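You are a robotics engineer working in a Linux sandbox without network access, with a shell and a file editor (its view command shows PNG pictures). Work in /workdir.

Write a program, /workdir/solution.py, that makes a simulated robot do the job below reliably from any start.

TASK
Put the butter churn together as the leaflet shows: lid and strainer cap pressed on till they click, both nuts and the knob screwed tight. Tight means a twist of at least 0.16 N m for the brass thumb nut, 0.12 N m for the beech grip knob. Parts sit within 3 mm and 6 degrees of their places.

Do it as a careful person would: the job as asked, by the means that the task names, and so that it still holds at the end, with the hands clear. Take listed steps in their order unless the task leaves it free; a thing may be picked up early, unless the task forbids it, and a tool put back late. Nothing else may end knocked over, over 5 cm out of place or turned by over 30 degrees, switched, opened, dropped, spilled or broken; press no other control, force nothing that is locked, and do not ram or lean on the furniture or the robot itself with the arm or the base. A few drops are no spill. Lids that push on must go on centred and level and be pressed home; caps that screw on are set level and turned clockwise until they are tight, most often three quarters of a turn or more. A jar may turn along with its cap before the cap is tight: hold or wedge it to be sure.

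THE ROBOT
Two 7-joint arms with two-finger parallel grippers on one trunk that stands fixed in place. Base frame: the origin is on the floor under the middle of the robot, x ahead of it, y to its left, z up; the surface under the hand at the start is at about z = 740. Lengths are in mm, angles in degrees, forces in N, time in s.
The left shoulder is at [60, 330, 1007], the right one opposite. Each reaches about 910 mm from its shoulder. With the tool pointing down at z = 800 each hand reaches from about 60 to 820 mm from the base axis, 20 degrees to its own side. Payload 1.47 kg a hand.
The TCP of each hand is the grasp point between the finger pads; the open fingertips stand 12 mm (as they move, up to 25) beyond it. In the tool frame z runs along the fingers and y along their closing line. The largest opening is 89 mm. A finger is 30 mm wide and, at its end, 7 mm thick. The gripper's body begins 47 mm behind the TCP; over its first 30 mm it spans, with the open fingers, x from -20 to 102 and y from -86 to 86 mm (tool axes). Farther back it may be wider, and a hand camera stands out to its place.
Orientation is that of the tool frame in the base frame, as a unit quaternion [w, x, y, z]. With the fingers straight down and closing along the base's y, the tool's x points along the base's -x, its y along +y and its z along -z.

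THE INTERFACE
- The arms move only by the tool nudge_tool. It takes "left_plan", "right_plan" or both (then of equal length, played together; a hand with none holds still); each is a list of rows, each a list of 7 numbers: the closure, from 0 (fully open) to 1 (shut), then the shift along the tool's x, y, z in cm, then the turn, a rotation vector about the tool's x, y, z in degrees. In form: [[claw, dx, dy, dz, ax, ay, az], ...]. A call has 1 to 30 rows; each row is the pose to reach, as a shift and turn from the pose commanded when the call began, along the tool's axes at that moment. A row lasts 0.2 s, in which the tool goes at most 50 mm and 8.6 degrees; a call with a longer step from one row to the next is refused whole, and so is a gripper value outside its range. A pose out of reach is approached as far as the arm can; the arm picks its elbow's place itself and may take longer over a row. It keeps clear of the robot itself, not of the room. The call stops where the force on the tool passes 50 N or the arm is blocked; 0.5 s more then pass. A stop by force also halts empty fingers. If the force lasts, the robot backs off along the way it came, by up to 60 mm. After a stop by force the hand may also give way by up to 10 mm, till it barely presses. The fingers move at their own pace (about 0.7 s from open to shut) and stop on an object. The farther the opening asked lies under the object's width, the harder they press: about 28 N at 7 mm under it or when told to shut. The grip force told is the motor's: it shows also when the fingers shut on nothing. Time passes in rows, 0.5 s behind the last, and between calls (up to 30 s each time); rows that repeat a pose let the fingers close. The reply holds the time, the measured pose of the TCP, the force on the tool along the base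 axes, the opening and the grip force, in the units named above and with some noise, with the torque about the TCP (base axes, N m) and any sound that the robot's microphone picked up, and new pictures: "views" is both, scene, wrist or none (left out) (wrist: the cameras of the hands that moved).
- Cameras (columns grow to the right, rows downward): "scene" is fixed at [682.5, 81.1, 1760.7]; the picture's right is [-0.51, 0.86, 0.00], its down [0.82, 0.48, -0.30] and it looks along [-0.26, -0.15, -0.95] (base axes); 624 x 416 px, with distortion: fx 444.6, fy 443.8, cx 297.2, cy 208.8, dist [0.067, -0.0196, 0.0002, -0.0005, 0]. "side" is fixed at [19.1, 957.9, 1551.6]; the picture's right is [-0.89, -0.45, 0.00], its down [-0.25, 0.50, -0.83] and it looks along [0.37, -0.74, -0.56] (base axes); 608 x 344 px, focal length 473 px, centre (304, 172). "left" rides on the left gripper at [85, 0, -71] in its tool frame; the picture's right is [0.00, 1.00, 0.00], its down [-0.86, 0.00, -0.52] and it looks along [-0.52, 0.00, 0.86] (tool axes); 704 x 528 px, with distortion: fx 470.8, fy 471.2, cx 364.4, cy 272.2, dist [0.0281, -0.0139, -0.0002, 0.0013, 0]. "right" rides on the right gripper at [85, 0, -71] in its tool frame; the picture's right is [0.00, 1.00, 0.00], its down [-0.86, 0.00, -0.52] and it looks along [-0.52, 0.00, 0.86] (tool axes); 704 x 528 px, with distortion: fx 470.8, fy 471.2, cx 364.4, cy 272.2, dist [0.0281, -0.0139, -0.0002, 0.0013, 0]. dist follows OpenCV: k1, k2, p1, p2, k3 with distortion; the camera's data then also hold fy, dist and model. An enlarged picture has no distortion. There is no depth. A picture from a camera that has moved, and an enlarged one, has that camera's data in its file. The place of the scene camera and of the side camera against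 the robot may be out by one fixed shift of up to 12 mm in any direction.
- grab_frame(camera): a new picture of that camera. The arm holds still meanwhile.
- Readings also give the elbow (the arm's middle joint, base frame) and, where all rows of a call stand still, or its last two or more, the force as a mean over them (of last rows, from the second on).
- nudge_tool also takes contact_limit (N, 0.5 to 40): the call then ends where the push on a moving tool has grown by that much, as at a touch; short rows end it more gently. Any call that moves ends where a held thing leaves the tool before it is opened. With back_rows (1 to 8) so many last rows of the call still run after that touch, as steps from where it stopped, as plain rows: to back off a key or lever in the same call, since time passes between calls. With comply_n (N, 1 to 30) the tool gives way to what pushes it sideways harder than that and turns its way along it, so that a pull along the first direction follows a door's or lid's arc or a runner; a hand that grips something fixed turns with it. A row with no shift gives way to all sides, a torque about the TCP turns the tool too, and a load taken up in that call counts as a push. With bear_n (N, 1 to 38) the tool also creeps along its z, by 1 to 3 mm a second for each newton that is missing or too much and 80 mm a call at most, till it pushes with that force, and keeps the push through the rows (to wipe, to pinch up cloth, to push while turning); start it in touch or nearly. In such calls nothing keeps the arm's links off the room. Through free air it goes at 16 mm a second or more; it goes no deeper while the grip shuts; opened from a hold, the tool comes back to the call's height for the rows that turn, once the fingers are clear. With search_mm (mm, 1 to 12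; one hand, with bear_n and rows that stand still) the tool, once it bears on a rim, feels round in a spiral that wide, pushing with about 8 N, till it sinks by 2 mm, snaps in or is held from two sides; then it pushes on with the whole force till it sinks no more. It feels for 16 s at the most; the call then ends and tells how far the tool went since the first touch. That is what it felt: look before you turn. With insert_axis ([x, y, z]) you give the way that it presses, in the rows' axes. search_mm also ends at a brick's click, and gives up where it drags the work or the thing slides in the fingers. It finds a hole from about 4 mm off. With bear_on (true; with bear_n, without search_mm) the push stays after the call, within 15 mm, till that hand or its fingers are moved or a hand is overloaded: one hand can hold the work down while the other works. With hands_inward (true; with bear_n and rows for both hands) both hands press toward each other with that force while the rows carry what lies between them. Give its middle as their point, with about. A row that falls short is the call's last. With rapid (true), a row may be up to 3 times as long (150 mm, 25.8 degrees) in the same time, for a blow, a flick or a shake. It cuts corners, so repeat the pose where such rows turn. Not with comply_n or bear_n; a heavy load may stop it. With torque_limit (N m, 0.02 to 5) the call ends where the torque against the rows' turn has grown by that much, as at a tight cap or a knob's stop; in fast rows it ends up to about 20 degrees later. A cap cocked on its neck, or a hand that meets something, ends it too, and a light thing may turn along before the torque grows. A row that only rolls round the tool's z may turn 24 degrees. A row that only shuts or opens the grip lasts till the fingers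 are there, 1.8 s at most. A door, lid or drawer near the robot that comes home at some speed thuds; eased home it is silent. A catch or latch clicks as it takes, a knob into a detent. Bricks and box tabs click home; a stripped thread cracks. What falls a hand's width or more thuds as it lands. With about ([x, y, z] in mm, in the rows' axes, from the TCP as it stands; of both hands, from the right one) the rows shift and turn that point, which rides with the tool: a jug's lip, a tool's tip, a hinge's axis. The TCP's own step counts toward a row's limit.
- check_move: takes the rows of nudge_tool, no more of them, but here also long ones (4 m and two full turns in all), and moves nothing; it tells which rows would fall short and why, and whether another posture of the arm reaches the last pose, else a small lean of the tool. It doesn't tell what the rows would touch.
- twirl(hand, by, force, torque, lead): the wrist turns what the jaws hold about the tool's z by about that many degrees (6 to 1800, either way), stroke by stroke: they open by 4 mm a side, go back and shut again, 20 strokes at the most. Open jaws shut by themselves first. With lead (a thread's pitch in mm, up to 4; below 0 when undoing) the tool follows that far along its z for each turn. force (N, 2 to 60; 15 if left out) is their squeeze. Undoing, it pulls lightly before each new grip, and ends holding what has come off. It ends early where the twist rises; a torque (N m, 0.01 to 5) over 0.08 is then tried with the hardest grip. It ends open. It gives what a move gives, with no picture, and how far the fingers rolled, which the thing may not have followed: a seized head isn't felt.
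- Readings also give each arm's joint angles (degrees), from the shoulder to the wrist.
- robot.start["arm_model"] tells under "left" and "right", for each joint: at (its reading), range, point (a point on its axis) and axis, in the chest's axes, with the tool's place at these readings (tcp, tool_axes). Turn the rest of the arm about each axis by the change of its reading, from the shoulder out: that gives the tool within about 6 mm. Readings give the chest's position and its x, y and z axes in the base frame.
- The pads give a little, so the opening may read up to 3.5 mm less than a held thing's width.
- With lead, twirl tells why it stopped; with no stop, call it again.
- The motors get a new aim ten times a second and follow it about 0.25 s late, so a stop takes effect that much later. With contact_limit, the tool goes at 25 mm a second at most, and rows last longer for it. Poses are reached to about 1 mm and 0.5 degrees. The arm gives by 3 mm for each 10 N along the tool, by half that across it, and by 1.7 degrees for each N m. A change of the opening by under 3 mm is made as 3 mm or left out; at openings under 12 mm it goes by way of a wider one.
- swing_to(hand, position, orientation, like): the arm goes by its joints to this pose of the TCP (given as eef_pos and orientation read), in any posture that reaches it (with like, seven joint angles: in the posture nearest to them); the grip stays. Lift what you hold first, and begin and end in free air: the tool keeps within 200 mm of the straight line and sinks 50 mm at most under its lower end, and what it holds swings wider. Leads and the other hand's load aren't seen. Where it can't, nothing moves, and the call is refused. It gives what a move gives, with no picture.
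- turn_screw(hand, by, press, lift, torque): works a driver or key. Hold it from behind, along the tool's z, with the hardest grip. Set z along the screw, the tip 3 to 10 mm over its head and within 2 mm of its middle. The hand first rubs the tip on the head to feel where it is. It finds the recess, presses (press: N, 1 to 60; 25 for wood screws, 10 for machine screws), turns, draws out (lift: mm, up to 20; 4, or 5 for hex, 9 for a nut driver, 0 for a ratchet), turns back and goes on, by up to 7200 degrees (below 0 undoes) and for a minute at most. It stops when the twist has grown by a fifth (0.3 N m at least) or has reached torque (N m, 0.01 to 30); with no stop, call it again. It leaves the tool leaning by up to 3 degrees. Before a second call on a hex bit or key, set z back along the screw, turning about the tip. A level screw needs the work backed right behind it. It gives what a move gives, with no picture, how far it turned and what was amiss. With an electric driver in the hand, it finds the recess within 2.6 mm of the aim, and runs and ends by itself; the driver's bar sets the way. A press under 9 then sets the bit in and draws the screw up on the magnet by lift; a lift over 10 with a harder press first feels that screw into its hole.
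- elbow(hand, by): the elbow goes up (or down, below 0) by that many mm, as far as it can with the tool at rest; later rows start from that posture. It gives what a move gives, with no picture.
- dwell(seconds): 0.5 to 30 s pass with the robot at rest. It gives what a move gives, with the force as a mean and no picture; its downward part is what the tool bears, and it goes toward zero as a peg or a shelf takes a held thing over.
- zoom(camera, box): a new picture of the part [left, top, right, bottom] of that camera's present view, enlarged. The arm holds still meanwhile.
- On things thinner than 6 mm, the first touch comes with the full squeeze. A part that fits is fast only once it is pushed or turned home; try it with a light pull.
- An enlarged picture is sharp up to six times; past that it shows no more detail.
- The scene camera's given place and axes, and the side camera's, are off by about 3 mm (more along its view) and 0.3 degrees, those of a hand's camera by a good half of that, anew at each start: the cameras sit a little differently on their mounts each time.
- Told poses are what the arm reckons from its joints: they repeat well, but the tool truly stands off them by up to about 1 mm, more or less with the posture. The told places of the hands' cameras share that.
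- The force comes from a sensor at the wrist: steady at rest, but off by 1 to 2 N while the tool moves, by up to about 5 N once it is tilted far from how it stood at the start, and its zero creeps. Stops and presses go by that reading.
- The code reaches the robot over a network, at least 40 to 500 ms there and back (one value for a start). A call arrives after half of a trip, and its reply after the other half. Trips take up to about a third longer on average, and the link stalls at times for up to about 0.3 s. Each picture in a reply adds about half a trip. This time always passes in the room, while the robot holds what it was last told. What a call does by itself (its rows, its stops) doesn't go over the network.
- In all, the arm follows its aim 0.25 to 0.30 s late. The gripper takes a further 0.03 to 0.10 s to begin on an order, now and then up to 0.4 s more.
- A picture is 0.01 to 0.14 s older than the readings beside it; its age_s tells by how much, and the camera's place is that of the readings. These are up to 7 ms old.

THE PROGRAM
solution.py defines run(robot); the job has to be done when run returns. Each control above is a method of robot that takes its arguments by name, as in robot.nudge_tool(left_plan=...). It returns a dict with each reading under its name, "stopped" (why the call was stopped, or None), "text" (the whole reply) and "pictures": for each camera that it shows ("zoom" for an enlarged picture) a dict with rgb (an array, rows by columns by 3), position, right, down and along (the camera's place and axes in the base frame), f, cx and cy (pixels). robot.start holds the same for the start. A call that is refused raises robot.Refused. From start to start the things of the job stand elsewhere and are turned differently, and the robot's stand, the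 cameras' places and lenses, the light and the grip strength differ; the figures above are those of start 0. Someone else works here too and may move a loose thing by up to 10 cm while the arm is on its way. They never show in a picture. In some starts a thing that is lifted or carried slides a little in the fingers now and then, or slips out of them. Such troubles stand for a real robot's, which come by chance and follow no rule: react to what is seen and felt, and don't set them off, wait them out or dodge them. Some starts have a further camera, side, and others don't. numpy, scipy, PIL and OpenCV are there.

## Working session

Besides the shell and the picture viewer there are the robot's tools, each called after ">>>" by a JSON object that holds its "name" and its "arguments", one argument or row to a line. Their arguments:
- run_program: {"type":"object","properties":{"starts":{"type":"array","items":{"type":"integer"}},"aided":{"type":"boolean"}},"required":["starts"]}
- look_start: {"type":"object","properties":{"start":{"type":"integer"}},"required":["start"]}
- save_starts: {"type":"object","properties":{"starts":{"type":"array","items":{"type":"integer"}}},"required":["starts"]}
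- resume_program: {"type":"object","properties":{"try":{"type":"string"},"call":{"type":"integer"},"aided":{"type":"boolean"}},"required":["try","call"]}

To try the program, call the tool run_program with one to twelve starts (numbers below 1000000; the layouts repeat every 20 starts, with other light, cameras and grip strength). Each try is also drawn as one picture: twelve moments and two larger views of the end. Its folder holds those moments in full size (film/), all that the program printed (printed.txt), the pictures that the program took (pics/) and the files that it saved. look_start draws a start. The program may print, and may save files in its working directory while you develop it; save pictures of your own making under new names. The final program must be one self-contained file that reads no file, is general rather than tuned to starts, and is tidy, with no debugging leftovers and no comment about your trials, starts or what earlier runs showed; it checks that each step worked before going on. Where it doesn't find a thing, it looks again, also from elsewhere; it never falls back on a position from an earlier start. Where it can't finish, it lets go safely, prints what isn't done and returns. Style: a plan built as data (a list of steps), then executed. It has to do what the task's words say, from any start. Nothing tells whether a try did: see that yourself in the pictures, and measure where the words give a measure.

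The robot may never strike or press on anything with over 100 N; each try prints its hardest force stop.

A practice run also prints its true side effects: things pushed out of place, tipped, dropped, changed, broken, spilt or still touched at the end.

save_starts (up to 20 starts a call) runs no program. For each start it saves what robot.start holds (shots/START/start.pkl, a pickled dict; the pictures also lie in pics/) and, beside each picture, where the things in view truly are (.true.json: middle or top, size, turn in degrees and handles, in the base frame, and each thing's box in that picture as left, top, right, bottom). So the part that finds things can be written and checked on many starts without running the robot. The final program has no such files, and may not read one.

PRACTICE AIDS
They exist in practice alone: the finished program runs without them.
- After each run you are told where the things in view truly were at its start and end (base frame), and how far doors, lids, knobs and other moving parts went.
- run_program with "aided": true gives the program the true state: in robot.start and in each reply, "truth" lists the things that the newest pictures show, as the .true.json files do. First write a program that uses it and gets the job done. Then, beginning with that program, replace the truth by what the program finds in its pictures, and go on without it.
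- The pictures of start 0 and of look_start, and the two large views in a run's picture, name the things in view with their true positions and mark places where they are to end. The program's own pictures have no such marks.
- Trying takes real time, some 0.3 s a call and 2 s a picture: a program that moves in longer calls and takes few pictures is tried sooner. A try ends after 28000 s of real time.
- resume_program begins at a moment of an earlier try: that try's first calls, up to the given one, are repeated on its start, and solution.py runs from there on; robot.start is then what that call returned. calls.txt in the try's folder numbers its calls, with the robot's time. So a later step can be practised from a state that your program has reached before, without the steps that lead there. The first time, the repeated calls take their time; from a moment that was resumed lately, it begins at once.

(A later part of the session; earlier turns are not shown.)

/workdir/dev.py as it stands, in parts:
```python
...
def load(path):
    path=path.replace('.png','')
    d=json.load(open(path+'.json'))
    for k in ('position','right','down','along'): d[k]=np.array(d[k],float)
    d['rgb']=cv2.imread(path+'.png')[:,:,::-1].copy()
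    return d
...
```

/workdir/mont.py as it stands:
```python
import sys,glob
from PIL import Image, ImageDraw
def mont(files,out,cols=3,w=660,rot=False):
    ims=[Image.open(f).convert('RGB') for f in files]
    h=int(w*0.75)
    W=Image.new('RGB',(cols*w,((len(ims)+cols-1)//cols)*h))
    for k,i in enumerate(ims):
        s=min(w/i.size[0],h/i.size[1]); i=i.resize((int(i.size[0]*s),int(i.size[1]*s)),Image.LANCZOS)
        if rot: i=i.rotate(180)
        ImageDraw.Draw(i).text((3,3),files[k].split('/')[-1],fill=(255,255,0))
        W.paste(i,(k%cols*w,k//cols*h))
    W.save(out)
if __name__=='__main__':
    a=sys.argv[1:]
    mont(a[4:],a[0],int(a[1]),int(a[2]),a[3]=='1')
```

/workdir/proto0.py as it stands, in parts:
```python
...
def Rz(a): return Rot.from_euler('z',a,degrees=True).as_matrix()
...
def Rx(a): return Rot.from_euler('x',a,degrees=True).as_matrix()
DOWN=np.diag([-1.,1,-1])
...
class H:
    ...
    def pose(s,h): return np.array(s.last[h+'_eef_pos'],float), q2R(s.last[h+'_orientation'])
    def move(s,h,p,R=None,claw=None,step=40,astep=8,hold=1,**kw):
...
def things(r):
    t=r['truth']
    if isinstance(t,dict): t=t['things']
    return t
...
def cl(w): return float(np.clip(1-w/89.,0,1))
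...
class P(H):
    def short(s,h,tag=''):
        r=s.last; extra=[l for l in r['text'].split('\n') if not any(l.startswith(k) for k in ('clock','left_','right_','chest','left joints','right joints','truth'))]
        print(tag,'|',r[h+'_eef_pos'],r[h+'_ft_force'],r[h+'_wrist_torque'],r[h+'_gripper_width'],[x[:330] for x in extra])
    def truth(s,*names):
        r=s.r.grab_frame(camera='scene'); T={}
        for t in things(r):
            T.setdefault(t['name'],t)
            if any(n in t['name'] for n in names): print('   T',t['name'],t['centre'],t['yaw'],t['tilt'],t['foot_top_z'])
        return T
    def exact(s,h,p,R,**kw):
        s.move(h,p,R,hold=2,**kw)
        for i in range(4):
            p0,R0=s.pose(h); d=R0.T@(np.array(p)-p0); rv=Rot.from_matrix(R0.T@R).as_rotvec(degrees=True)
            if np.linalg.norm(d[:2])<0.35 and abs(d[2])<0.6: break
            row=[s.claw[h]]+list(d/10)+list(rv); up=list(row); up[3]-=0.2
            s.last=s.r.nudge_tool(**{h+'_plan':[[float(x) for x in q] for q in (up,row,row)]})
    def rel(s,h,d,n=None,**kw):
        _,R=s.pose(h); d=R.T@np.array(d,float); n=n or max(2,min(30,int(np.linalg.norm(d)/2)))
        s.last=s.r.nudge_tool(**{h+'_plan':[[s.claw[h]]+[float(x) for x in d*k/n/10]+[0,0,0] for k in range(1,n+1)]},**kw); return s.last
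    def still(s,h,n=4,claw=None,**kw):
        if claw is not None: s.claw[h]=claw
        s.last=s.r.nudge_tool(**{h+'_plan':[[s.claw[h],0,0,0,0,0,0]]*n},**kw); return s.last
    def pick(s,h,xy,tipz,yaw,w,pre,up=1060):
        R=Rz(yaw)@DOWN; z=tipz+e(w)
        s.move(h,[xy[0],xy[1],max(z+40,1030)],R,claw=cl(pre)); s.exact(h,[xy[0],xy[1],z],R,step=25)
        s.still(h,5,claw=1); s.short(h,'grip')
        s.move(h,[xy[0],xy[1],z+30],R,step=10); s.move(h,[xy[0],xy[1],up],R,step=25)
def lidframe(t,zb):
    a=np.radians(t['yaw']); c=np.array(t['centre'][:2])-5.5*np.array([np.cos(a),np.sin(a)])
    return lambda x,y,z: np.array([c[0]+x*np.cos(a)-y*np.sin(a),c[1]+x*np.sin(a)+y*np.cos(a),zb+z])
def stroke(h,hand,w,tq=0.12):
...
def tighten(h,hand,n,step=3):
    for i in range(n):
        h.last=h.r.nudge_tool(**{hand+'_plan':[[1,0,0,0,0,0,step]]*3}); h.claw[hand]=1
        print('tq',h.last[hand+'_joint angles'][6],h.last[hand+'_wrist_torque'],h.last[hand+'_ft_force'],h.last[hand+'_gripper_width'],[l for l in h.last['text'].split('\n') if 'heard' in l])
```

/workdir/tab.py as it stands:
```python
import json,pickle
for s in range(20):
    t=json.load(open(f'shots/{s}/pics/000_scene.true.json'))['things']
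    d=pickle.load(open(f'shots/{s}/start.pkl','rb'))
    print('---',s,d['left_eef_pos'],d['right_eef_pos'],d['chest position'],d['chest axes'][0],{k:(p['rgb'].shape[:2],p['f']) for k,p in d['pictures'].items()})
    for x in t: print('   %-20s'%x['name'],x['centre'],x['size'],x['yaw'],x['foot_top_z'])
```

```bash
cd /workdir; cat proto0.py > solution.py; cat >> solution.py <<'EOF'
def nutyaw(h):
    r=h.r.grab_frame(camera='scene'); T=things(r)
    n=[t for t in T if 'nut' in t['name'] and t['centre'][2]>900][0]; l=[t for t in T if 'lid' in t['name']][0]
    return n['yaw'],l['yaw']
def run(robot):
    h=P(robot); L='left'; Rr='right'; h.claw[L]=cl(4); h.claw[Rr]=cl(14)
    print([t for t in things(robot.grab_frame(camera='scene')) if 'nut' in t['name']])
    h.still(Rr,4,claw=1); print(h.last['right_gripper_force'],nutyaw(h))
    for i in range(22):
        h.last=robot.nudge_tool(right_plan=[[1,0,0,0,0,0,2.5*k] for k in (1,2)]); r=h.last
        print(r['right_joint angles'][6],r['right_wrist_torque'][2],r['right_gripper_width'],r['right_gripper_force'],r['right_ft_force'],nutyaw(h))
EOF
```

```text
(no output)
```

>>> {"name": "resume_program", "arguments": {
  "try": "017_start0",
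  "call": 221,
  "aided": true
}}

```text
start 0: the program ran to its end; ended at 474 s after 47 calls; force stops 0; side effects: ch lid is still touched; ch nut0 is still touched; picture: runs/018_start0/film.png
truly, at the start (base frame, mm): glass churn jar middle [532.0, 14.0, 811.0], turned -103.0 degrees; beech dasher middle [439.0, 204.0, 828.0], turned -76.0 degrees; brass washer middle [582.0, -298.0, 755.0], turned -59.0 degrees; brass pinion middle [453.0, -189.0, 748.0], turned -87.0 degrees; crank wheel middle [615.0, -184.0, 795.0], turned -106.0 degrees; red bearing bar middle [382.0, -248.0, 749.0], turned 28.0 degrees; red churn lid middle [594.0, 211.0, 786.0], turned -90.0 degrees; brass thumb nut middle [522.0, -236.0, 748.0], turned -106.0 degrees; brass thumb nut middle [462.0, -284.0, 748.0], turned -97.0 degrees; white strainer cap middle [469.0, 339.0, 748.0], turned -98.0 degrees; beech grip knob middle [574.0, 337.0, 768.0], turned -126.0 degrees; washer rest middle [582.0, -298.0, 747.0], turned -59.0 degrees; dasher block middle [439.0, 204.0, 753.0], turned -96.0 degrees
truly, at the end (base frame, mm): glass churn jar middle [534.0, 13.0, 811.0], turned -105.0 degrees; beech dasher middle [534.0, 13.0, 830.0], turned -92.0 degrees; brass washer middle [534.0, 13.0, 892.0], turned 177.0 degrees; brass pinion middle [534.0, 14.0, 901.0], turned -93.0 degrees; crank wheel middle [531.0, -54.0, 924.0], turned -3.0 degrees; red bearing bar middle [532.0, -39.0, 951.0], turned 87.0 degrees; red churn lid middle [534.0, 8.0, 917.0], turned -93.0 degrees; brass thumb nut middle [507.0, -39.0, 960.0], turned -43.0 degrees; brass thumb nut middle [462.0, -284.0, 748.0], turned -97.0 degrees; white strainer cap middle [469.0, 339.0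, 748.0], turned -98.0 degrees; beech grip knob middle [574.0, 337.0, 768.0], turned -126.0 degrees; dasher block middle [439.0, 204.0, 753.0], turned -96.0 degrees; leaflet middle [798.0, -20.0, 873.0], turned -91.0 degrees; washer rest middle [582.0, -298.0, 747.0], turned -59.0 degrees
[{'name': 'brass thumb nut', 'centre': [508.0, -39.0, 960.0], 'size': [23.0, 23.0, 17.0], 'yaw': -18.0, 'tilt': 0, 'foot_top_z': [952.0, 969.0]}, {'name': 'brass thumb nut', 'centre': [462.0, -284.0, 748.0], 'size': [23.0, 23.0, 17.0], 'yaw': -97.0, 'tilt': 0, 'foot_top_z': [740.0, 757.0]}]
27.7 (-18.0, -92.0)
-129.2 0.01 22.1 27.7 [0.2, 2.9, -0.4] (-24.0, -92.0)
-124.7 0.04 22.1 28.0 [-0.2, 3.6, 0.0] (-28.0, -92.0)
-120.1 0.13 22.1 28.2 [-0.2, 3.5, -0.2] (-33.0, -92.0)
-115.2 0.2 22.3 27.9 [-0.1, 3.8, 0.0] (-37.0, -92.0)
-110.9 0.23 22.3 27.8 [-2.8, 2.5, 0.0] (-40.0, -92.0)
-105.8 0.24 22.8 27.5 [-1.1, 3.2, -0.5] (-41.0, -92.0)
-101.4 0.2 22.8 27.9 [-1.0, 3.5, 0.1] (-42.0, -92.0)
-96.0 0.11 22.8 27.6 [-0.7, 4.2, -0.1] (-42.0, -92.0)
-91.4 0.07 22.8 28.1 [-0.2, 2.0, -0.5] (-42.0, -92.0)
-86.8 0.07 22.3 28.1 [0.1, 3.4, -0.1] (-42.0, -92.0)
-82.2 0.19 22.3 27.8 [0.3, 1.7, 0.0] (-42.0, -93.0)
-77.5 0.25 22.8 28.0 [0.5, 1.9, -0.3] (-42.0, -93.0)
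-72.7 0.21 22.8 27.5 [0.3, 3.3, -0.2] (-42.0, -93.0)
-67.5 0.15 22.8 27.7 [0.3, 1.8, -0.1] (-43.0, -93.0)
-62.9 0.1 22.8 28.2 [0.1, 3.0, -0.3] (-43.0, -93.0)
-58.3 0.05 22.3 27.4 [0.5, 1.5, -0.2] (-43.0, -93.0)
-54.0 0.17 22.1 27.9 [0.3, 1.6, -0.2] (-43.0, -93.0)
-49.4 0.28 22.8 27.9 [0.0, 1.1, -0.5] (-43.0, -93.0)
-44.6 0.21 22.8 27.8 [0.7, 3.4, -0.3] (-43.0, -93.0)
-39.8 0.14 22.8 27.9 [0.5, 1.2, -0.3] (-43.0, -93.0)
-34.4 0.11 22.8 27.9 [0.4, 1.6, -0.2] (-43.0, -93.0)
-29.9 0.03 22.3 28.0 [0.1, 1.2, -0.1] (-43.0, -93.0)
```

```bash
cd /workdir
tail -2 runs/018_start0/calls.txt; cat proto0.py > solution.py; cat >> solution.py <<'EOF'
def run(robot):
    h=P(robot); L='left'; Rr='right'; h.claw[L]=cl(4); h.claw[Rr]=1
    h.still(Rr,3,claw=cl(32)); h.rel(Rr,[0,0,50],n=4); h.rel(L,[0,0,15],n=3)
    T=h.truth('lid')
    F=lidframe(T['red churn lid'],870); J=F(0,0,0)[:2]; print(J); yaw=T['red churn lid']['yaw']
    RL=Rz(yaw+90)@Rx(-45)@Rz(270)@DOWN
    tip=lambda p: p-RL[:,2]*25
    h.move(L,tip(F(-26,12,55)),RL,claw=cl(20)); h.exact(L,tip(F(-26,12,17+2+10.6)),RL,step=10); h.short(L,'over')
    h.still(L,4,claw=1); h.short(L,'held'); robot.grab_frame(camera=L); robot.grab_frame(camera='side')
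    nut=[t for t in things(robot.grab_frame(camera='scene')) if 'nut' in t['name'] and t['centre'][2]<900][0]
    h.move(Rr,[480,-200,1050],Rz(-90)@DOWN)
    h.pick(Rr,nut['centre'],744,-90,22.5,40,up=1030)
    R=Rz(-90)@DOWN
    h.move(Rr,F(54,24,1030-870),R); h.exact(Rr,F(54,24,968+4+25-870),R,step=15)
    h.rel(Rr,[0,0,-12],contact_limit=2); h.short(Rr,'touch'); h.truth('nut','lid')
    h.last=robot.nudge_tool(right_plan=[[1,0,0,0.1*k/8,0,0,20*k] for k in range(1,6)],torque_limit=0.12); h.short(Rr,'first')
    h.still(Rr,2,claw=cl(30)); h.exact(Rr,F(54,24,987.5-870),h.pose(Rr)[1])
    for i in range(13):
        s=stroke(h,Rr,22.3,0.12); h.short(L,'   left')
        if s: break
    h.truth('jar','nut')
    tighten(h,Rr,8,5)
    h.truth('jar','nut'); h.short(L,'left')
    h.still(Rr,3,claw=cl(32)); h.rel(Rr,[0,0,60],n=4); h.still(L,3,claw=cl(20)); h.rel(L,[0,30,30],n=4)
EOF
```

```text
267 473.3 s nudge_tool
268 473.4 s grab_frame
```

>>> {"name": "resume_program", "arguments": {
  "try": "018_start0",
  "call": 268,
  "aided": true
}}

```text
start 0: the program ran to its end; ended at 582 s after 51 calls; force stops 0; side effects: none; picture: runs/019_start0/film.png
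truly, at the start (base frame, mm): glass churn jar middle [532.0, 14.0, 811.0], turned -103.0 degrees; beech dasher middle [439.0, 204.0, 828.0], turned -76.0 degrees; brass washer middle [582.0, -298.0, 755.0], turned -59.0 degrees; brass pinion middle [453.0, -189.0, 748.0], turned -87.0 degrees; crank wheel middle [615.0, -184.0, 795.0], turned -106.0 degrees; red bearing bar middle [382.0, -248.0, 749.0], turned 28.0 degrees; red churn lid middle [594.0, 211.0, 786.0], turned -90.0 degrees; brass thumb nut middle [522.0, -236.0, 748.0], turned -106.0 degrees; brass thumb nut middle [462.0, -284.0, 748.0], turned -97.0 degrees; white strainer cap middle [469.0, 339.0, 748.0], turned -98.0 degrees; beech grip knob middle [574.0, 337.0, 768.0], turned -126.0 degrees; washer rest middle [582.0, -298.0, 747.0], turned -59.0 degrees; dasher block middle [439.0, 204.0, 753.0], turned -96.0 degrees
truly, at the end (base frame, mm): glass churn jar middle [534.0, 13.0, 811.0], turned -106.0 degrees; beech dasher middle [534.0, 13.0, 830.0], turned -93.0 degrees; brass washer middle [535.0, 13.0, 892.0], turned 177.0 degrees; brass pinion middle [535.0, 13.0, 901.0], turned -93.0 degrees; crank wheel middle [531.0, -55.0, 925.0], turned 1.0 degrees; red bearing bar middle [532.0, -39.0, 951.0], turned 87.0 degrees; red churn lid middle [534.0, 8.0, 917.0], turned -93.0 degrees; brass thumb nut middle [508.0, -39.0, 960.0], turned -44.0 degrees; brass thumb nut middle [555.0, -41.0, 960.0], turned 117.0 degrees; white strainer cap middle [469.0, 339.0, 748.0], turned -98.0 degrees; beech grip knob middle [574.0, 337.0, 768.0], turned -126.0 degrees; dasher block middle [439.0, 204.0, 753.0], turned -96.0 degrees; leaflet middle [798.0, -20.0, 873.0], turned -91.0 degrees;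 washer rest middle [582.0, -298.0, 747.0], turned -59.0 degrees
52.8] 514.5
   left | [548.1, 56.4, 917.3] [0.5, -0.1, 0.3] [-0.11, 0.1, -0.03] 5.5 []
stroke | [554.8, -41.1, 986.4] [-0.9, 3.2, -0.3] [-0.05, -0.03, 0.02] 22.3 []
     [167.7, -29.2, -124.7, 87.8, -24.2, 75.7, 159.7] 522.9
   left | [548.1, 56.6, 917.1] [0.7, -0.4, 0.1] [-0.05, 0.1, -0.05] 5.5 []
stroke | [555.0, -41.2, 986.6] [-0.9, 3.6, -0.3] [-0.06, -0.05, 0.03] 22.8 []
     [166.6, -29.8, -123.1, 87.9, -25.2, 75.9, 160.5] 532.5
   left | [548.2, 56.2, 917.3] [0.9, -1.0, 0.0] [-0.1, 0.12, -0.05] 5.5 []
stroke | [555.2, -41.5, 986.5] [-1.0, 3.5, -0.3] [-0.02, -0.08, 0.03] 22.3 []
     [166.7, -30.2, -122.9, 87.5, -25.5, 76.4, 160.5] 540.9
   left | [548.2, 56.4, 917.2] [1.1, -0.7, -0.3] [-0.12, 0.07, -0.04] 5.5 []
stroke | [554.8, -41.5, 986.4] [-1.2, 3.2, -0.4] [-0.05, -0.06, 0.02] 22.3 []
     [166.8, -29.8, -123.3, 87.8, -25.0, 75.9, 159.3] 549.0
   left | [548.2, 56.3, 917.2] [1.2, -0.5, 0.2] [-0.04, 0.09, -0.05] 5.5 []
stroke | [555.0, -41.2, 986.4] [-1.1, 3.2, -0.6] [-0.01, -0.09, 0.03] 22.8 []
     [165.9, -30.5, -121.8, 87.7, -26.2, 76.3, 160.6] 557.4
   left | [548.1, 56.4, 917.1] [1.3, -0.5, 0.1] [-0.06, 0.07, -0.03] 5.5 []
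stroke | [555.6, -41.4, 986.3] [0.5, 0.8, -0.6] [-0.07, -0.02, -0.22] 22.3 ['stopped in row 15 (right hand): the torque grew by the amount asked; the commanded pose is now the measured one']
     [159.9, -38.1, -109.7, 86.7, -35.9, 80.4, 94.9] 565.4
   left | [548.1, 56.3, 917.1] [-0.1, 0.5, 0.4] [-0.03, 0.06, -0.04] 5.5 ['stopped in row 15 (right hand): the torque grew by the amount asked; the commanded pose is now the measured one']
   T glass churn jar [534.0, 13.0, 811.0] -105.0 0 [740.0, 882.0]
   T brass thumb nut [508.0, -39.0, 960.0] -43.0 0 [952.0, 969.0]
   T brass thumb nut [556.0, -41.0, 960.0] 120.0 0 [952.0, 969.0]
tq 98.9 [-0.01, 0.0, 0.18] [-0.1, 0.7, -0.5] 22.3 []
tq 103.3 [-0.03, -0.01, 0.2] [0.1, 0.0, -0.4] 22.3 []
tq 108.1 [-0.01, -0.01, 0.16] [-0.2, 0.8, -0.7] 22.8 []
tq 112.7 [-0.07, 0.0, 0.17] [-0.7, -0.1, 0.1] 22.8 []
tq 117.4 [-0.01, -0.07, 0.07] [-0.3, -0.1, -0.3] 22.8 []
tq 122.0 [-0.07, 0.0, 0.07] [-0.5, 0.6, -0.1] 22.8 []
tq 126.7 [-0.03, -0.02, 0.11] [0.1, 0.4, -0.6] 22.3 []
tq 131.1 [0.0, -0.01, 0.21] [-0.3, 0.8, -0.2] 22.3 []
   T glass churn jar [534.0, 13.0, 811.0] -106.0 0 [740.0, 882.0]
   T brass thumb nut [508.0, -39.0, 960.0] -44.0 0 [952.0, 969.0]
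   T brass thumb nut [555.0, -41.0, 960.0] 117.0 0 [952.0, 969.0]
left | [548.4, 56.3, 917.1] [0.7, 0.5, 0.0] [-0.09, 0.07, -0.04] 5.5 []
```

```bash
cd /workdir; tail -1 runs/019_start0/calls.txt; head -12 runs/019_start0/printed.txt; python3 - <<'EOF'
import pickle
d=pickle.load(open('shots/3/start.pkl','rb')); 
for h in ('left','right'):
    m=d['arm_model'][h]; print(h,[ (j['range']) for j in (m['joints'] if isinstance(m,dict) and 'joints' in m else m)])
EOF
cat proto0.py > solution.py; cat >> solution.py <<'EOF'
def run(robot):
    h=P(robot); L='left'; Rr='right'; h.claw[L]=cl(20); h.claw[Rr]=cl(32)
    T=h.truth('lid')
    F=lidframe(T['red churn lid'],870); J=F(0,0,0)[:2]; print(J); yaw=T['red churn lid']['yaw']
    h.move(Rr,[480,-260,1060],Rz(-90)@DOWN)
    h.move(L,[480,300,1050],Rz(270)@DOWN)
    h.pick(L,T['white strainer cap']['centre'],746,270,22.5,40,up=1000)
    R=Rz(yaw+360+25)@DOWN
    h.move(L,F(-14.5,-35,1000-870),R); h.exact(L,F(-14.5,-35,903+6+25-870),R,step=15)
    robot.grab_frame(camera=L)
    h.rel(L,[0,0,-20],contact_limit=3); h.short(L,'touch'); h.truth('cap','jar')
    h.still(L,3,claw=cl(29)); h.rel(L,[0,0,22],n=4); h.still(L,3,claw=cl(4)); h.truth('cap')
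    h.rel(L,[0,0,-20],contact_limit=3); h.short(L,'touch2')
    for i in range(16):
        h.last=robot.nudge_tool(left_plan=[[h.claw[L],0,0,0.15,0,0,0]]*2); h.short(L,'press')
        if 'heard' in h.last['text'] or h.last['left_ft_force'][2]>42: break
    h.truth('cap','jar'); h.rel(L,[0,0,30],n=4); h.truth('cap','jar')
    h.move(L,F(-14.5,-35,1030-870),R)
    robot.grab_frame(camera=L)
EOF
```

```text
319 582.3 s nudge_tool
   T red churn lid [534.0, 8.0, 917.0] -93.0 0 [870.0, 963.0]
[534.3  13.5]
over | [548.4, 56.6, 917.2] [0.4, 0.4, -0.7] [-0.13, 0.07, -0.03] 20.0 []
held | [548.2, 56.7, 917.2] [0.3, 0.6, -0.5] [-0.11, 0.06, -0.02] 5.5 []
grip | [461.9, -284.3, 768.6] [-0.3, 0.4, -0.1] [-0.09, -0.04, 0.0] 22.8 []
touch | [555.2, -41.6, 990.2] [-0.6, 1.5, 0.0] [-0.08, -0.03, 0.0] 22.8 ["stopped in row 6 (right hand): the force on the tool changed by as much as was asked; the commanded pose now lies on the row's line, as far along as the tool got"]
   T red churn lid [534.0, 9.0, 917.0] -93.0 0 [870.0, 963.0]
   T brass thumb nut [507.0, -38.0, 960.0] -44.0 0 [952.0, 969.0]
   T brass thumb nut [556.0, -42.0, 970.0] -98.0 0 [962.0, 979.0]
first | [555.4, -41.8, 990.3] [-0.3, 1.0, -0.4] [-0.1, 0.0, 0.0] 22.8 []
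stroke | [554.9, -41.1, 986.6] [-1.1, 3.6, -0.4] [-0.09, -0.01, 0.01] 22.8 []
     [167.1, -29.7, -123.7, 87.6, -24.9, 76.0, 152.8] 514.5Traceback (most recent call last):
  File "<stdin>", line 4, in <module>
TypeError: string indices must be integers, not 'str'
```

>>> {"name": "resume_program", "arguments": {
  "try": "019_start0",
  "call": 319,
  "aided": true
}}

```text
start 0: the program ran to its end; ended at 636 s after 36 calls; force stops 0; side effects: none; picture: runs/020_start0/film.png
truly, at the start (base frame, mm): glass churn jar middle [532.0, 14.0, 811.0], turned -103.0 degrees; beech dasher middle [439.0, 204.0, 828.0], turned -76.0 degrees; brass washer middle [582.0, -298.0, 755.0], turned -59.0 degrees; brass pinion middle [453.0, -189.0, 748.0], turned -87.0 degrees; crank wheel middle [615.0, -184.0, 795.0], turned -106.0 degrees; red bearing bar middle [382.0, -248.0, 749.0], turned 28.0 degrees; red churn lid middle [594.0, 211.0, 786.0], turned -90.0 degrees; brass thumb nut middle [522.0, -236.0, 748.0], turned -106.0 degrees; brass thumb nut middle [462.0, -284.0, 748.0], turned -97.0 degrees; white strainer cap middle [469.0, 339.0, 748.0], turned -98.0 degrees; beech grip knob middle [574.0, 337.0, 768.0], turned -126.0 degrees; washer rest middle [582.0, -298.0, 747.0], turned -59.0 degrees; dasher block middle [439.0, 204.0, 753.0], turned -96.0 degrees
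truly, at the end (base frame, mm): glass churn jar middle [535.0, 13.0, 811.0], turned -106.0 degrees; beech dasher middle [535.0, 13.0, 830.0], turned -93.0 degrees; brass washer middle [535.0, 13.0, 892.0], turned 177.0 degrees; brass pinion middle [535.0, 13.0, 901.0], turned -93.0 degrees; crank wheel middle [531.0, -55.0, 925.0], turned 14.0 degrees; red bearing bar middle [532.0, -40.0, 951.0], turned 87.0 degrees; red churn lid middle [534.0, 8.0, 917.0], turned -93.0 degrees; brass thumb nut middle [508.0, -39.0, 960.0], turned -44.0 degrees; brass thumb nut middle [556.0, -42.0, 960.0], turned 117.0 degrees; white strainer cap middle [500.0, 29.0, 895.0], turned -79.0 degrees; beech grip knob middle [574.0, 337.0, 768.0], turned -126.0 degrees; dasher block middle [439.0, 204.0, 753.0], turned -96.0 degrees; washer rest middle [582.0, -298.0, 747.0], turned -59.0 degrees; leaflet middle [798.0, -20.0, 873.0], turned -91.0 degrees
   T red churn lid [534.0, 8.0, 917.0] -93.0 0 [870.0, 963.0]
[534.3  13.5]
grip | [468.7, 339.0, 770.8] [-0.1, 0.0, 0.6] [0.02, 0.01, 0.0] 22.8 []
touch | [499.5, 29.2, 923.9] [0.3, 0.0, 0.6] [0.01, 0.07, 0.0] 22.8 ["stopped in row 7 (left hand): the force on the tool changed by as much as was asked; the commanded pose now lies on the row's line, as far along as the tool got"]
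   T glass churn jar [534.0, 13.0, 811.0] -106.0 0 [740.0, 882.0]
   T white strainer cap [501.0, 29.0, 902.0] -76.0 0 [893.0, 910.0]
   T white strainer cap [500.0, 29.0, 896.0] -76.0 0 [888.0, 905.0]
touch2 | [500.4, 29.1, 929.3] [-0.2, 0.3, 1.5] [-0.02, 0.01, 0.01] 3.7 ["stopped in row 10 (left hand): the force on the tool changed by as much as was asked; the commanded pose now lies on the row's line, as far along as the tool got"]
press | [500.3, 29.6, 928.8] [-0.4, 0.4, 3.9] [0.01, 0.09, 0.0] 0.0 []
press | [500.3, 29.7, 928.7] [-0.8, 0.5, 5.0] [0.0, 0.07, 0.0] 0.0 []
press | [500.3, 29.5, 928.6] [-2.3, 1.1, 8.9] [0.06, 0.09, 0.0] 0.0 []
press | [500.4, 29.4, 928.6] [-3.1, 1.9, 10.6] [0.06, 0.13, 0.01] 0.0 []
press | [500.5, 29.3, 928.5] [-4.3, 2.7, 13.9] [0.08, 0.18, 0.01] 0.0 []
press | [500.6, 29.3, 928.4] [-5.1, 3.6, 15.8] [0.07, 0.21, 0.0] 0.0 []
press | [500.6, 29.4, 928.2] [-4.5, 2.4, 16.6] [0.06, 0.2, 0.0] 0.0 []
press | [500.8, 29.5, 927.4] [-6.8, 4.4, 19.0] [0.09, 0.22, 0.0] 0.0 ['heard: snap']
   T glass churn jar [535.0, 13.0, 811.0] -106.0 0 [740.0, 882.0]
   T white strainer cap [501.0, 29.0, 895.0] -79.0 1 [886.0, 904.0]
   T glass churn jar [535.0, 13.0, 811.0] -106.0 0 [740.0, 882.0]
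   T white strainer cap [500.0, 29.0, 895.0] -79.0 0 [887.0, 904.0]
```

```bash
cd /workdir; python3 - <<'EOF'
import pickle
d=pickle.load(open('shots/3/start.pkl','rb')); print(d['arm_model'])
EOF
cat runs/020_start0/printed.txt | cut -c1-220
```

```text
{'left': {'at': [53.55, -24.49, -17.14, 120.47, -7.07, 83.09, -141.24], 'range': [[-175.0, 175.0], [-116.0, 118.0], [-175.0, 175.0], [-3.0, 181.0], [-175.0, 175.0], [-95.0, 178.0], [-175.0, 175.0]], 'point': [[60.0, 330.0, 0.0], [60.0, 330.0, 0.0], [-12.2, 427.7, 266.6], [27.4, 400.1, 287.4], [305.9, 189.1, 322.7], [305.9, 189.1, 322.7], [365.2, 141.6, 225.7]], 'axis': [[0.0, 0.0, -1.0], [0.8043, 0.5942, 0.0], [0.2463, -0.3334, -0.9101], [0.6093, 0.7835, -0.1221], [-0.7745, 0.621, 0.1201], [0.6256, 0.7802, 0.0001], [-0.0002, 0.0001, 1.0]], 'slides': [False, False, False, False, False, False, False], 'tcp': [365.2, 141.6, 75.9], 'tool_axes': [[-1.0, -0.0006, -0.0002], [-0.0006, 1.0, -0.0001], [0.0002, -0.0001, -1.0]]}, 'right': {'at': [82.39, -24.69, -49.98, 121.68, -19.28, 75.58, -139.89], 'range': [[-175.0, 175.0], [-116.0, 118.0], [-175.0, 175.0], [-3.0, 181.0], [-175.0, 175.0], [-95.0, 178.0], [-175.0, 175.0]], 'point': [[60.0, -330.0, 0.0], [60.0, -330.0, 0.0], [43.8, -451.3, 266.2], [87.7, -426.2, 280.3], [371.8, -220.4, 266.0], [371.8, -220.4, 266.0], [430.0, -171.4, 169.0]], 'axis': [[0.0, 0.0, 1.0], [-0.9912, 0.1323, 0.0], [-0.0553, -0.414, 0.9086], [-0.5453, 0.7748, 0.3198], [0.7408, 0.624, -0.2487], [-0.6442, 0.7649, 0.0001], [0.0002, 0.0002, -1.0]], 'slides': [False, False, False, False, False, False, False], 'tcp': [430.0, -171.3, 19.2], 'tool_axes': [[-1.0, 0.0, -0.0002], [0.0, 1.0, 0.0002], [0.0002, 0.0002, -1.0]]}}
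   T red churn lid [534.0, 8.0, 917.0] -93.0 0 [870.0, 963.0]
[534.3  13.5]
grip | [468.7, 339.0, 770.8] [-0.1, 0.0, 0.6] [0.02, 0.01, 0.0] 22.8 []
touch | [499.5, 29.2, 923.9] [0.3, 0.0, 0.6] [0.01, 0.07, 0.0] 22.8 ["stopped in row 7 (left hand): the force on the tool changed by as much as was asked; the commanded pose now lies on the row's line, as far along as th
   T glass churn jar [534.0, 13.0, 811.0] -106.0 0 [740.0, 882.0]
   T white strainer cap [501.0, 29.0, 902.0] -76.0 0 [893.0, 910.0]
   T white strainer cap [500.0, 29.0, 896.0] -76.0 0 [888.0, 905.0]
touch2 | [500.4, 29.1, 929.3] [-0.2, 0.3, 1.5] [-0.02, 0.01, 0.01] 3.7 ["stopped in row 10 (left hand): the force on the tool changed by as much as was asked; the commanded pose now lies on the row's line, as far along a
press | [500.3, 29.6, 928.8] [-0.4, 0.4, 3.9] [0.01, 0.09, 0.0] 0.0 []
press | [500.3, 29.7, 928.7] [-0.8, 0.5, 5.0] [0.0, 0.07, 0.0] 0.0 []
press | [500.3, 29.5, 928.6] [-2.3, 1.1, 8.9] [0.06, 0.09, 0.0] 0.0 []
press | [500.4, 29.4, 928.6] [-3.1, 1.9, 10.6] [0.06, 0.13, 0.01] 0.0 []
press | [500.5, 29.3, 928.5] [-4.3, 2.7, 13.9] [0.08, 0.18, 0.01] 0.0 []
press | [500.6, 29.3, 928.4] [-5.1, 3.6, 15.8] [0.07, 0.21, 0.0] 0.0 []
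press | [500.6, 29.4, 928.2] [-4.5, 2.4, 16.6] [0.06, 0.2, 0.0] 0.0 []
press | [500.8, 29.5, 927.4] [-6.8, 4.4, 19.0] [0.09, 0.22, 0.0] 0.0 ['heard: snap']
   T glass churn jar [535.0, 13.0, 811.0] -106.0 0 [740.0, 882.0]
   T white strainer cap [501.0, 29.0, 895.0] -79.0 1 [886.0, 904.0]
   T glass churn jar [535.0, 13.0, 811.0] -106.0 0 [740.0, 882.0]
   T white strainer cap [500.0, 29.0, 895.0] -79.0 0 [887.0, 904.0]
```

```bash
cd /workdir
tail -1 runs/020_start0/calls.txt; cat proto0.py > solution.py; cat >> solution.py <<'EOF'
def run(robot):
    h=P(robot); L='left'; Rr='right'; h.claw[L]=cl(20); h.claw[Rr]=cl(32)
    T=h.truth('lid')
    F=lidframe(T['red churn lid'],870); J=F(0,0,0)[:2]; print(J); yaw=T['red churn lid']['yaw']
    h.move(L,[480,300,1050],Rz(270)@DOWN); h.move(L,[480,300,1050],Rz(180)@DOWN)
    RH=Rz(yaw+90)@Rx(90)@Rz(-90)@DOWN
    h.move(Rr,F(220,0,1000-870),RH,claw=0); h.move(Rr,F(130,0,932-870),RH); h.exact(Rr,F(45+18.5,0,932-870),RH,step=15); h.short(Rr,'at')
    h.still(Rr,4,claw=1); h.short(Rr,'hold'); h.truth('jar','wheel','bar')
    h.pick(L,T['beech grip knob']['centre'],740+31,180,30,50,up=1030)
    R=Rz(180)@DOWN
    h.move(L,F(-34,12,1030-870),R); h.exact(L,F(-34,12,906+31+24.6-870),R,step=15)
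    robot.grab_frame(camera=L); robot.grab_frame(camera='side')
    h.rel(L,[0,0,-16],contact_limit=2); h.short(L,'touch'); h.truth('knob','jar')
    h.last=robot.nudge_tool(left_plan=[[1,0,0,0.1*k/8,0,0,20*k] for k in range(1,8)],torque_limit=0.12); h.short(L,'first'); h.truth('knob')
    h.still(L,2,claw=cl(38)); h.exact(L,F(-34,12,927+24.6-870),h.pose(L)[1]); h.truth('knob')
    for i in range(15):
        s=stroke(h,L,30,0.12); h.truth('knob')
        if s: break
    h.truth('jar','knob')
    h.last=robot.nudge_tool(left_plan=[[1,0,0,0,0,0,0]]*2)
    for i in range(12):
        h.last=robot.nudge_tool(left_plan=[[1,0,0,0,0,0,2.5*k] for k in (1,2)]); r=h.last
        print(r['left_joint angles'][6],r['left_wrist_torque'][2],r['left_gripper_width'],r['left_gripper_force'],r['left_ft_force'],[t['yaw'] for t in things(robot.grab_frame(camera='scene')) if 'knob' in t['name']])
    h.truth('jar','knob'); h.short(Rr,'right')
    h.still(L,3,claw=cl(42)); h.rel(L,[0,0,80],n=4); h.still(Rr,3,claw=0); h.move(Rr,F(200,0,935-870),RH)
    h.truth('jar','knob','wheel')
EOF
```

```text
355 635.5 s grab_frame
```

>>> {"name": "resume_program", "arguments": {
  "try": "020_start0",
  "call": 355,
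  "aided": true
}}

```text
start 0: the program ran to its end; ended at 778 s after 90 calls; force stops 0; side effects: none; picture: runs/021_start0/film.png
truly, at the start (base frame, mm): glass churn jar middle [532.0, 14.0, 811.0], turned -103.0 degrees; beech dasher middle [439.0, 204.0, 828.0], turned -76.0 degrees; brass washer middle [582.0, -298.0, 755.0], turned -59.0 degrees; brass pinion middle [453.0, -189.0, 748.0], turned -87.0 degrees; crank wheel middle [615.0, -184.0, 795.0], turned -106.0 degrees; red bearing bar middle [382.0, -248.0, 749.0], turned 28.0 degrees; red churn lid middle [594.0, 211.0, 786.0], turned -90.0 degrees; brass thumb nut middle [522.0, -236.0, 748.0], turned -106.0 degrees; brass thumb nut middle [462.0, -284.0, 748.0], turned -97.0 degrees; white strainer cap middle [469.0, 339.0, 748.0], turned -98.0 degrees; beech grip knob middle [574.0, 337.0, 768.0], turned -126.0 degrees; washer rest middle [582.0, -298.0, 747.0], turned -59.0 degrees; dasher block middle [439.0, 204.0, 753.0], turned -96.0 degrees
truly, at the end (base frame, mm): glass churn jar middle [535.0, 14.0, 811.0], turned -106.0 degrees; beech dasher middle [535.0, 14.0, 830.0], turned -93.0 degrees; brass washer middle [535.0, 14.0, 892.0], turned 177.0 degrees; brass pinion middle [536.0, 14.0, 901.0], turned -93.0 degrees; crank wheel middle [532.0, -54.0, 925.0], turned 159.0 degrees; red bearing bar middle [532.0, -39.0, 951.0], turned 87.0 degrees; red churn lid middle [535.0, 9.0, 917.0], turned -93.0 degrees; brass thumb nut middle [508.0, -38.0, 960.0], turned -44.0 degrees; brass thumb nut middle [556.0, -41.0, 960.0], turned 117.0 degrees; white strainer cap middle [501.0, 30.0, 895.0], turned -79.0 degrees; beech grip knob middle [549.0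, 47.0, 914.0], turned 93.0 degrees; washer rest middle [582.0, -298.0, 747.0], turned -59.0 degrees; leaflet middle [798.0, -20.0, 873.0], turned -91.0 degrees; dasher block middle [439.0, 204.0, 753.0], turned -96.0 degrees
7.4, -82.2, 90.3, -67.1, 96.9, -155.9] 702.6
   T beech grip knob [549.0, 47.0, 919.0] 133.0 0 [892.0, 947.0]
stroke | [548.5, 47.2, 951.2] [2.3, -0.4, 0.8] [0.09, -0.02, -0.01] 29.9 []
     [154.2, -68.7, -81.2, 90.3, -68.4, 98.0, -159.6] 710.9
   T beech grip knob [549.0, 47.0, 918.0] 173.0 0 [891.0, 946.0]
stroke | [548.6, 47.3, 951.7] [2.7, -0.3, 1.0] [-0.05, 0.0, 0.02] 29.2 []
     [154.3, -68.8, -81.0, 90.3, -68.6, 98.2, -159.9] 719.6
   T beech grip knob [549.0, 47.0, 917.0] -147.0 0 [890.0, 945.0]
stroke | [548.7, 47.0, 951.4] [2.7, 0.5, 1.0] [0.0, 0.03, -0.02] 29.2 []
     [154.3, -69.0, -80.8, 90.3, -68.8, 98.2, -160.0] 728.5
   T beech grip knob [549.0, 47.0, 916.0] -108.0 0 [889.0, 944.0]
stroke | [548.1, 47.4, 951.4] [2.8, -0.1, 0.6] [0.03, -0.06, 0.01] 29.2 []
     [154.2, -69.3, -80.6, 90.4, -69.0, 98.5, -160.0] 736.7
   T beech grip knob [549.0, 47.0, 916.0] -68.0 0 [888.0, 943.0]
stroke | [548.5, 47.2, 951.2] [2.3, -0.3, 0.5] [0.04, -0.04, -0.01] 29.2 []
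     [154.3, -69.2, -80.7, 90.2, -68.9, 98.5, -160.0] 745.1
   T beech grip knob [549.0, 47.0, 915.0] -28.0 0 [887.0, 942.0]
stroke | [548.1, 47.0, 952.5] [-1.2, 0.6, 2.8] [-0.02, -0.05, -0.16] 28.3 ['stopped in row 14 (left hand): the torque grew by the amount asked; the commanded pose is now the measured one']
     [153.2, -60.7, -87.7, 91.1, -60.8, 91.2, -71.3] 753.2
   T beech grip knob [549.0, 47.0, 914.0] 107.0 0 [886.0, 941.0]
   T glass churn jar [535.0, 14.0, 811.0] -106.0 0 [740.0, 882.0]
   T beech grip knob [549.0, 47.0, 914.0] 107.0 0 [886.0, 941.0]
-75.5 0.18 28.3 27.3 [-1.4, -0.7, 3.2] [103.0]
-80.5 0.23 28.3 27.7 [-1.6, -0.5, 3.7] [98.0]
-85.3 0.22 28.3 27.4 [-0.8, -0.6, 3.3] [93.0]
-89.9 0.35 28.3 27.5 [0.0, -0.7, 3.5] [93.0]
-95.1 0.21 28.3 27.3 [1.0, -0.4, 3.9] [93.0]
-99.6 0.22 28.3 26.8 [0.5, 0.2, 4.0] [93.0]
-104.8 0.37 28.3 26.8 [-0.5, 0.3, 5.1] [93.0]
-109.5 0.3 28.3 27.2 [-0.6, 0.6, 5.6] [93.0]
-114.3 0.18 28.3 27.1 [0.9, 0.6, 4.9] [93.0]
-119.0 0.3 28.1 27.1 [0.1, 0.3, 5.6] [93.0]
-123.9 0.37 28.3 27.7 [-0.1, -0.4, 5.1] [93.0]
-128.8 0.28 28.3 26.3 [-0.2, 0.0, 5.1] [93.0]
   T glass churn jar [535.0, 14.0, 811.0] -106.0 0 [740.0, 882.0]
   T beech grip knob [550.0, 47.0, 914.0] 93.0 0 [886.0, 941.0]
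right | [530.4, -49.3, 932.1] [-1.2, 2.4, -1.1] [0.22, 0.06, -0.56] 69.9 []
   T glass churn jar [535.0, 14.0, 811.0] -106.0 0 [740.0, 882.0]
   T crank wheel [532.0, -54.0, 925.0] 159.0 90 [873.0, 976.0]
   T beech grip knob [549.0, 47.0, 914.0] 93.0 0 [886.0, 941.0]
```

```bash
cd /workdir; cat runs/021_start0/printed.txt | cut -c1-170
```

```text
   T red churn lid [534.0, 8.0, 917.0] -93.0 0 [870.0, 963.0]
[534.3  13.5]
at | [530.9, -50.3, 932.1] [0.0, 0.8, -0.5] [0.03, -0.05, -0.09] 88.8 []
hold | [530.6, -50.3, 932.1] [-2.9, -0.8, -0.4] [-0.05, 0.15, -0.02] 70.4 []
   T glass churn jar [535.0, 13.0, 811.0] -106.0 0 [740.0, 882.0]
   T crank wheel [532.0, -55.0, 925.0] 104.0 90 [873.0, 976.0]
   T red bearing bar [532.0, -40.0, 951.0] 87.0 0 [942.0, 961.0]
grip | [574.4, 337.2, 795.2] [0.1, -0.1, 0.7] [0.0, 0.04, 0.01] 29.7 []
touch | [547.8, 46.1, 954.4] [0.8, -0.3, 1.1] [0.06, 0.01, 0.01] 29.7 ["stopped in row 6 (left hand): the force on the tool changed by as much as was asked; the commanded
   T glass churn jar [535.0, 13.0, 811.0] -106.0 0 [740.0, 882.0]
   T beech grip knob [547.0, 46.0, 927.0] -126.0 1 [899.0, 955.0]
first | [547.8, 45.7, 954.0] [0.4, 0.2, 1.6] [0.0, 0.01, 0.01] 29.7 []
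   T beech grip knob [549.0, 47.0, 926.0] 93.0 2 [898.0, 954.0]
   T beech grip knob [549.0, 46.0, 920.0] 93.0 0 [892.0, 947.0]
stroke | [549.0, 47.0, 951.6] [3.1, 0.2, 0.6] [-0.03, 0.07, 0.03] 29.9 []
     [154.0, -67.4, -82.2, 90.3, -67.1, 96.9, -155.9] 702.6
   T beech grip knob [549.0, 47.0, 919.0] 133.0 0 [892.0, 947.0]
stroke | [548.5, 47.2, 951.2] [2.3, -0.4, 0.8] [0.09, -0.02, -0.01] 29.9 []
     [154.2, -68.7, -81.2, 90.3, -68.4, 98.0, -159.6] 710.9
   T beech grip knob [549.0, 47.0, 918.0] 173.0 0 [891.0, 946.0]
stroke | [548.6, 47.3, 951.7] [2.7, -0.3, 1.0] [-0.05, 0.0, 0.02] 29.2 []
     [154.3, -68.8, -81.0, 90.3, -68.6, 98.2, -159.9] 719.6
   T beech grip knob [549.0, 47.0, 917.0] -147.0 0 [890.0, 945.0]
stroke | [548.7, 47.0, 951.4] [2.7, 0.5, 1.0] [0.0, 0.03, -0.02] 29.2 []
     [154.3, -69.0, -80.8, 90.3, -68.8, 98.2, -160.0] 728.5
   T beech grip knob [549.0, 47.0, 916.0] -108.0 0 [889.0, 944.0]
stroke | [548.1, 47.4, 951.4] [2.8, -0.1, 0.6] [0.03, -0.06, 0.01] 29.2 []
     [154.2, -69.3, -80.6, 90.4, -69.0, 98.5, -160.0] 736.7
   T beech grip knob [549.0, 47.0, 916.0] -68.0 0 [888.0, 943.0]
stroke | [548.5, 47.2, 951.2] [2.3, -0.3, 0.5] [0.04, -0.04, -0.01] 29.2 []
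     [154.3, -69.2, -80.7, 90.2, -68.9, 98.5, -160.0] 745.1
   T beech grip knob [549.0, 47.0, 915.0] -28.0 0 [887.0, 942.0]
stroke | [548.1, 47.0, 952.5] [-1.2, 0.6, 2.8] [-0.02, -0.05, -0.16] 28.3 ['stopped in row 14 (left hand): the torque grew by the amount asked; the commanded pose is now 
     [153.2, -60.7, -87.7, 91.1, -60.8, 91.2, -71.3] 753.2
   T beech grip knob [549.0, 47.0, 914.0] 107.0 0 [886.0, 941.0]
   T glass churn jar [535.0, 14.0, 811.0] -106.0 0 [740.0, 882.0]
   T beech grip knob [549.0, 47.0, 914.0] 107.0 0 [886.0, 941.0]
-75.5 0.18 28.3 27.3 [-1.4, -0.7, 3.2] [103.0]
-80.5 0.23 28.3 27.7 [-1.6, -0.5, 3.7] [98.0]
-85.3 0.22 28.3 27.4 [-0.8, -0.6, 3.3] [93.0]
-89.9 0.35 28.3 27.5 [0.0, -0.7, 3.5] [93.0]
-95.1 0.21 28.3 27.3 [1.0, -0.4, 3.9] [93.0]
-99.6 0.22 28.3 26.8 [0.5, 0.2, 4.0] [93.0]
-104.8 0.37 28.3 26.8 [-0.5, 0.3, 5.1] [93.0]
-109.5 0.3 28.3 27.2 [-0.6, 0.6, 5.6] [93.0]
-114.3 0.18 28.3 27.1 [0.9, 0.6, 4.9] [93.0]
-119.0 0.3 28.1 27.1 [0.1, 0.3, 5.6] [93.0]
-123.9 0.37 28.3 27.7 [-0.1, -0.4, 5.1] [93.0]
-128.8 0.28 28.3 26.3 [-0.2, 0.0, 5.1] [93.0]
   T glass churn jar [535.0, 14.0, 811.0] -106.0 0 [740.0, 882.0]
   T beech grip knob [550.0, 47.0, 914.0] 93.0 0 [886.0, 941.0]
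right | [530.4, -49.3, 932.1] [-1.2, 2.4, -1.1] [0.22, 0.06, -0.56] 69.9 []
   T glass churn jar [535.0, 14.0, 811.0] -106.0 0 [740.0, 882.0]
   T crank wheel [532.0, -54.0, 925.0] 159.0 90 [873.0, 976.0]
   T beech grip knob [549.0, 47.0, 914.0] 93.0 0 [886.0, 941.0]
```

```bash
cd /workdir
ls runs/021_start0/film | tail -5
```

```text
07_760s.png
08_764s.png
09_768s.png
10_771s.png
11_778s.png
```

View /workdir/runs/021_start0/film.png

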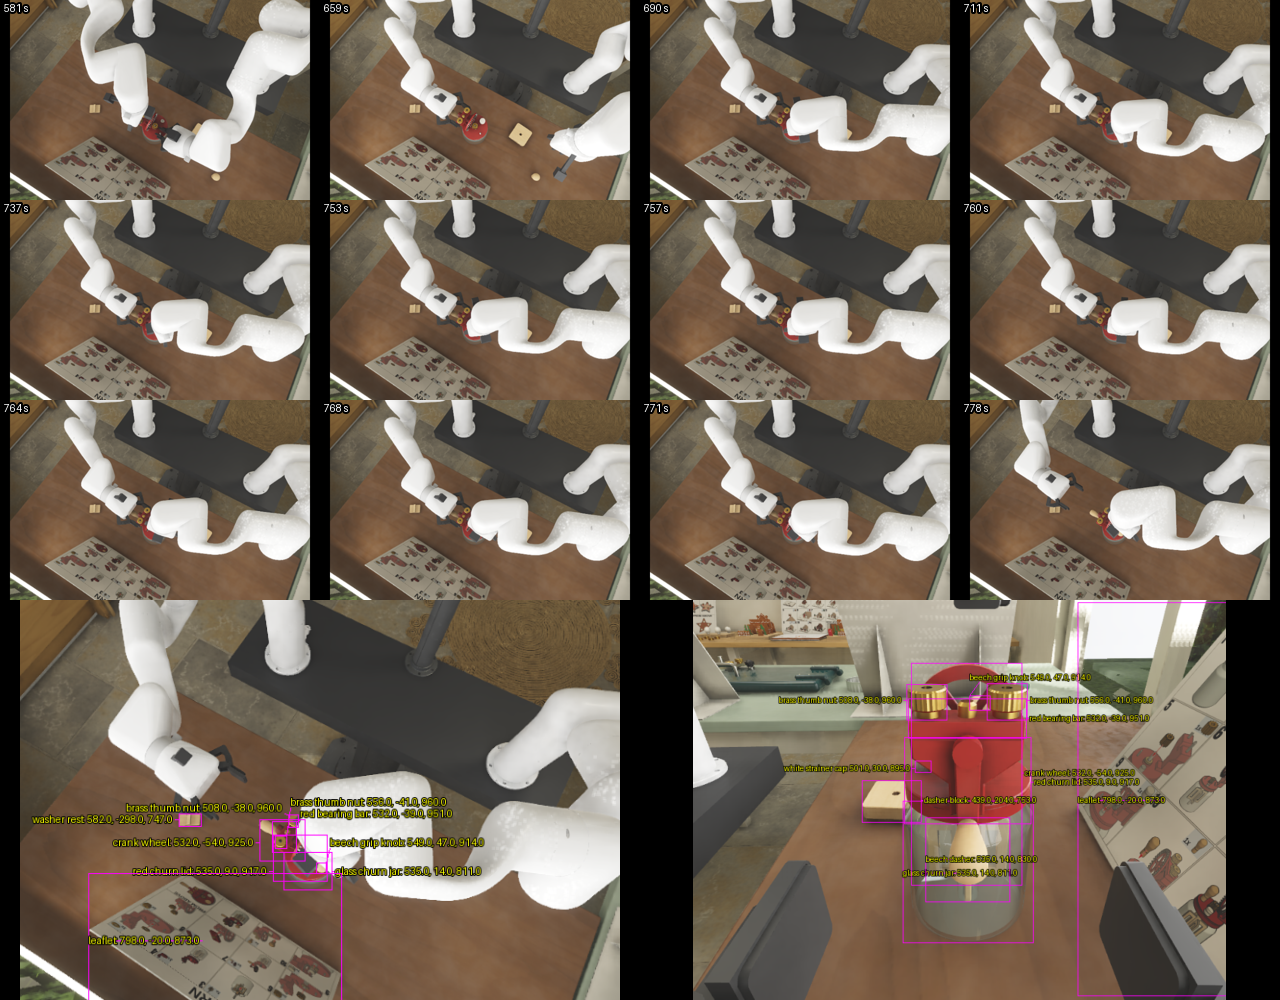

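```bash
cd /workdir; ls shots/1 shots/1/pics; python3 mont.py /tmp/m.png 4 440 1 shots/{1,2,3,5,7,11}/pics/*_{left,right}.png; python3 tab.py 2>/dev/null | head -0; ls runs/004_start0/pics | grep png | tr '\n' ' '
```

```text
shots/1:
pics
start.pkl

shots/1/pics:
000_left.json
000_left.png
000_left.true.json
000_right.json
000_right.png
000_right.true.json
000_scene.json
000_scene.png
000_scene.true.json
000_side.json
000_side.png
000_side.true.json
000_left.png 000_right.png 000_scene.png 000_side.png 006_right.png 007_zoom.png 012_right.png 013_zoom.png 018_right.png 019_zoom.png 023_right.png 024_zoom.png 029_right.png 030_zoom.png 036_right.png 037_zoom.png 042_right.png 043_zoom.png 048_right.png 049_zoom.png 054_right.png 055_zoom.png 060_right.png 061_zoom.png 066_right.png 067_zoom.png 072_right.png 073_zoom.png 078_right.png 079_zoom.png 084_right.png 085_zoom.png 091_left.png 092_zoom.png 097_left.png 098_zoom.png 102_left.png 103_zoom.png 108_left.png 109_zoom.png 114_left.png 115_zoom.png 119_left.png 120_zoom.png 125_left.png 126_zoom.png 131_left.png 132_zoom.png 137_left.png 138_zoom.png 143_left.png 144_zoom.png 148_left.png 149_zoom.png 154_left.png 155_zoom.png 
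```

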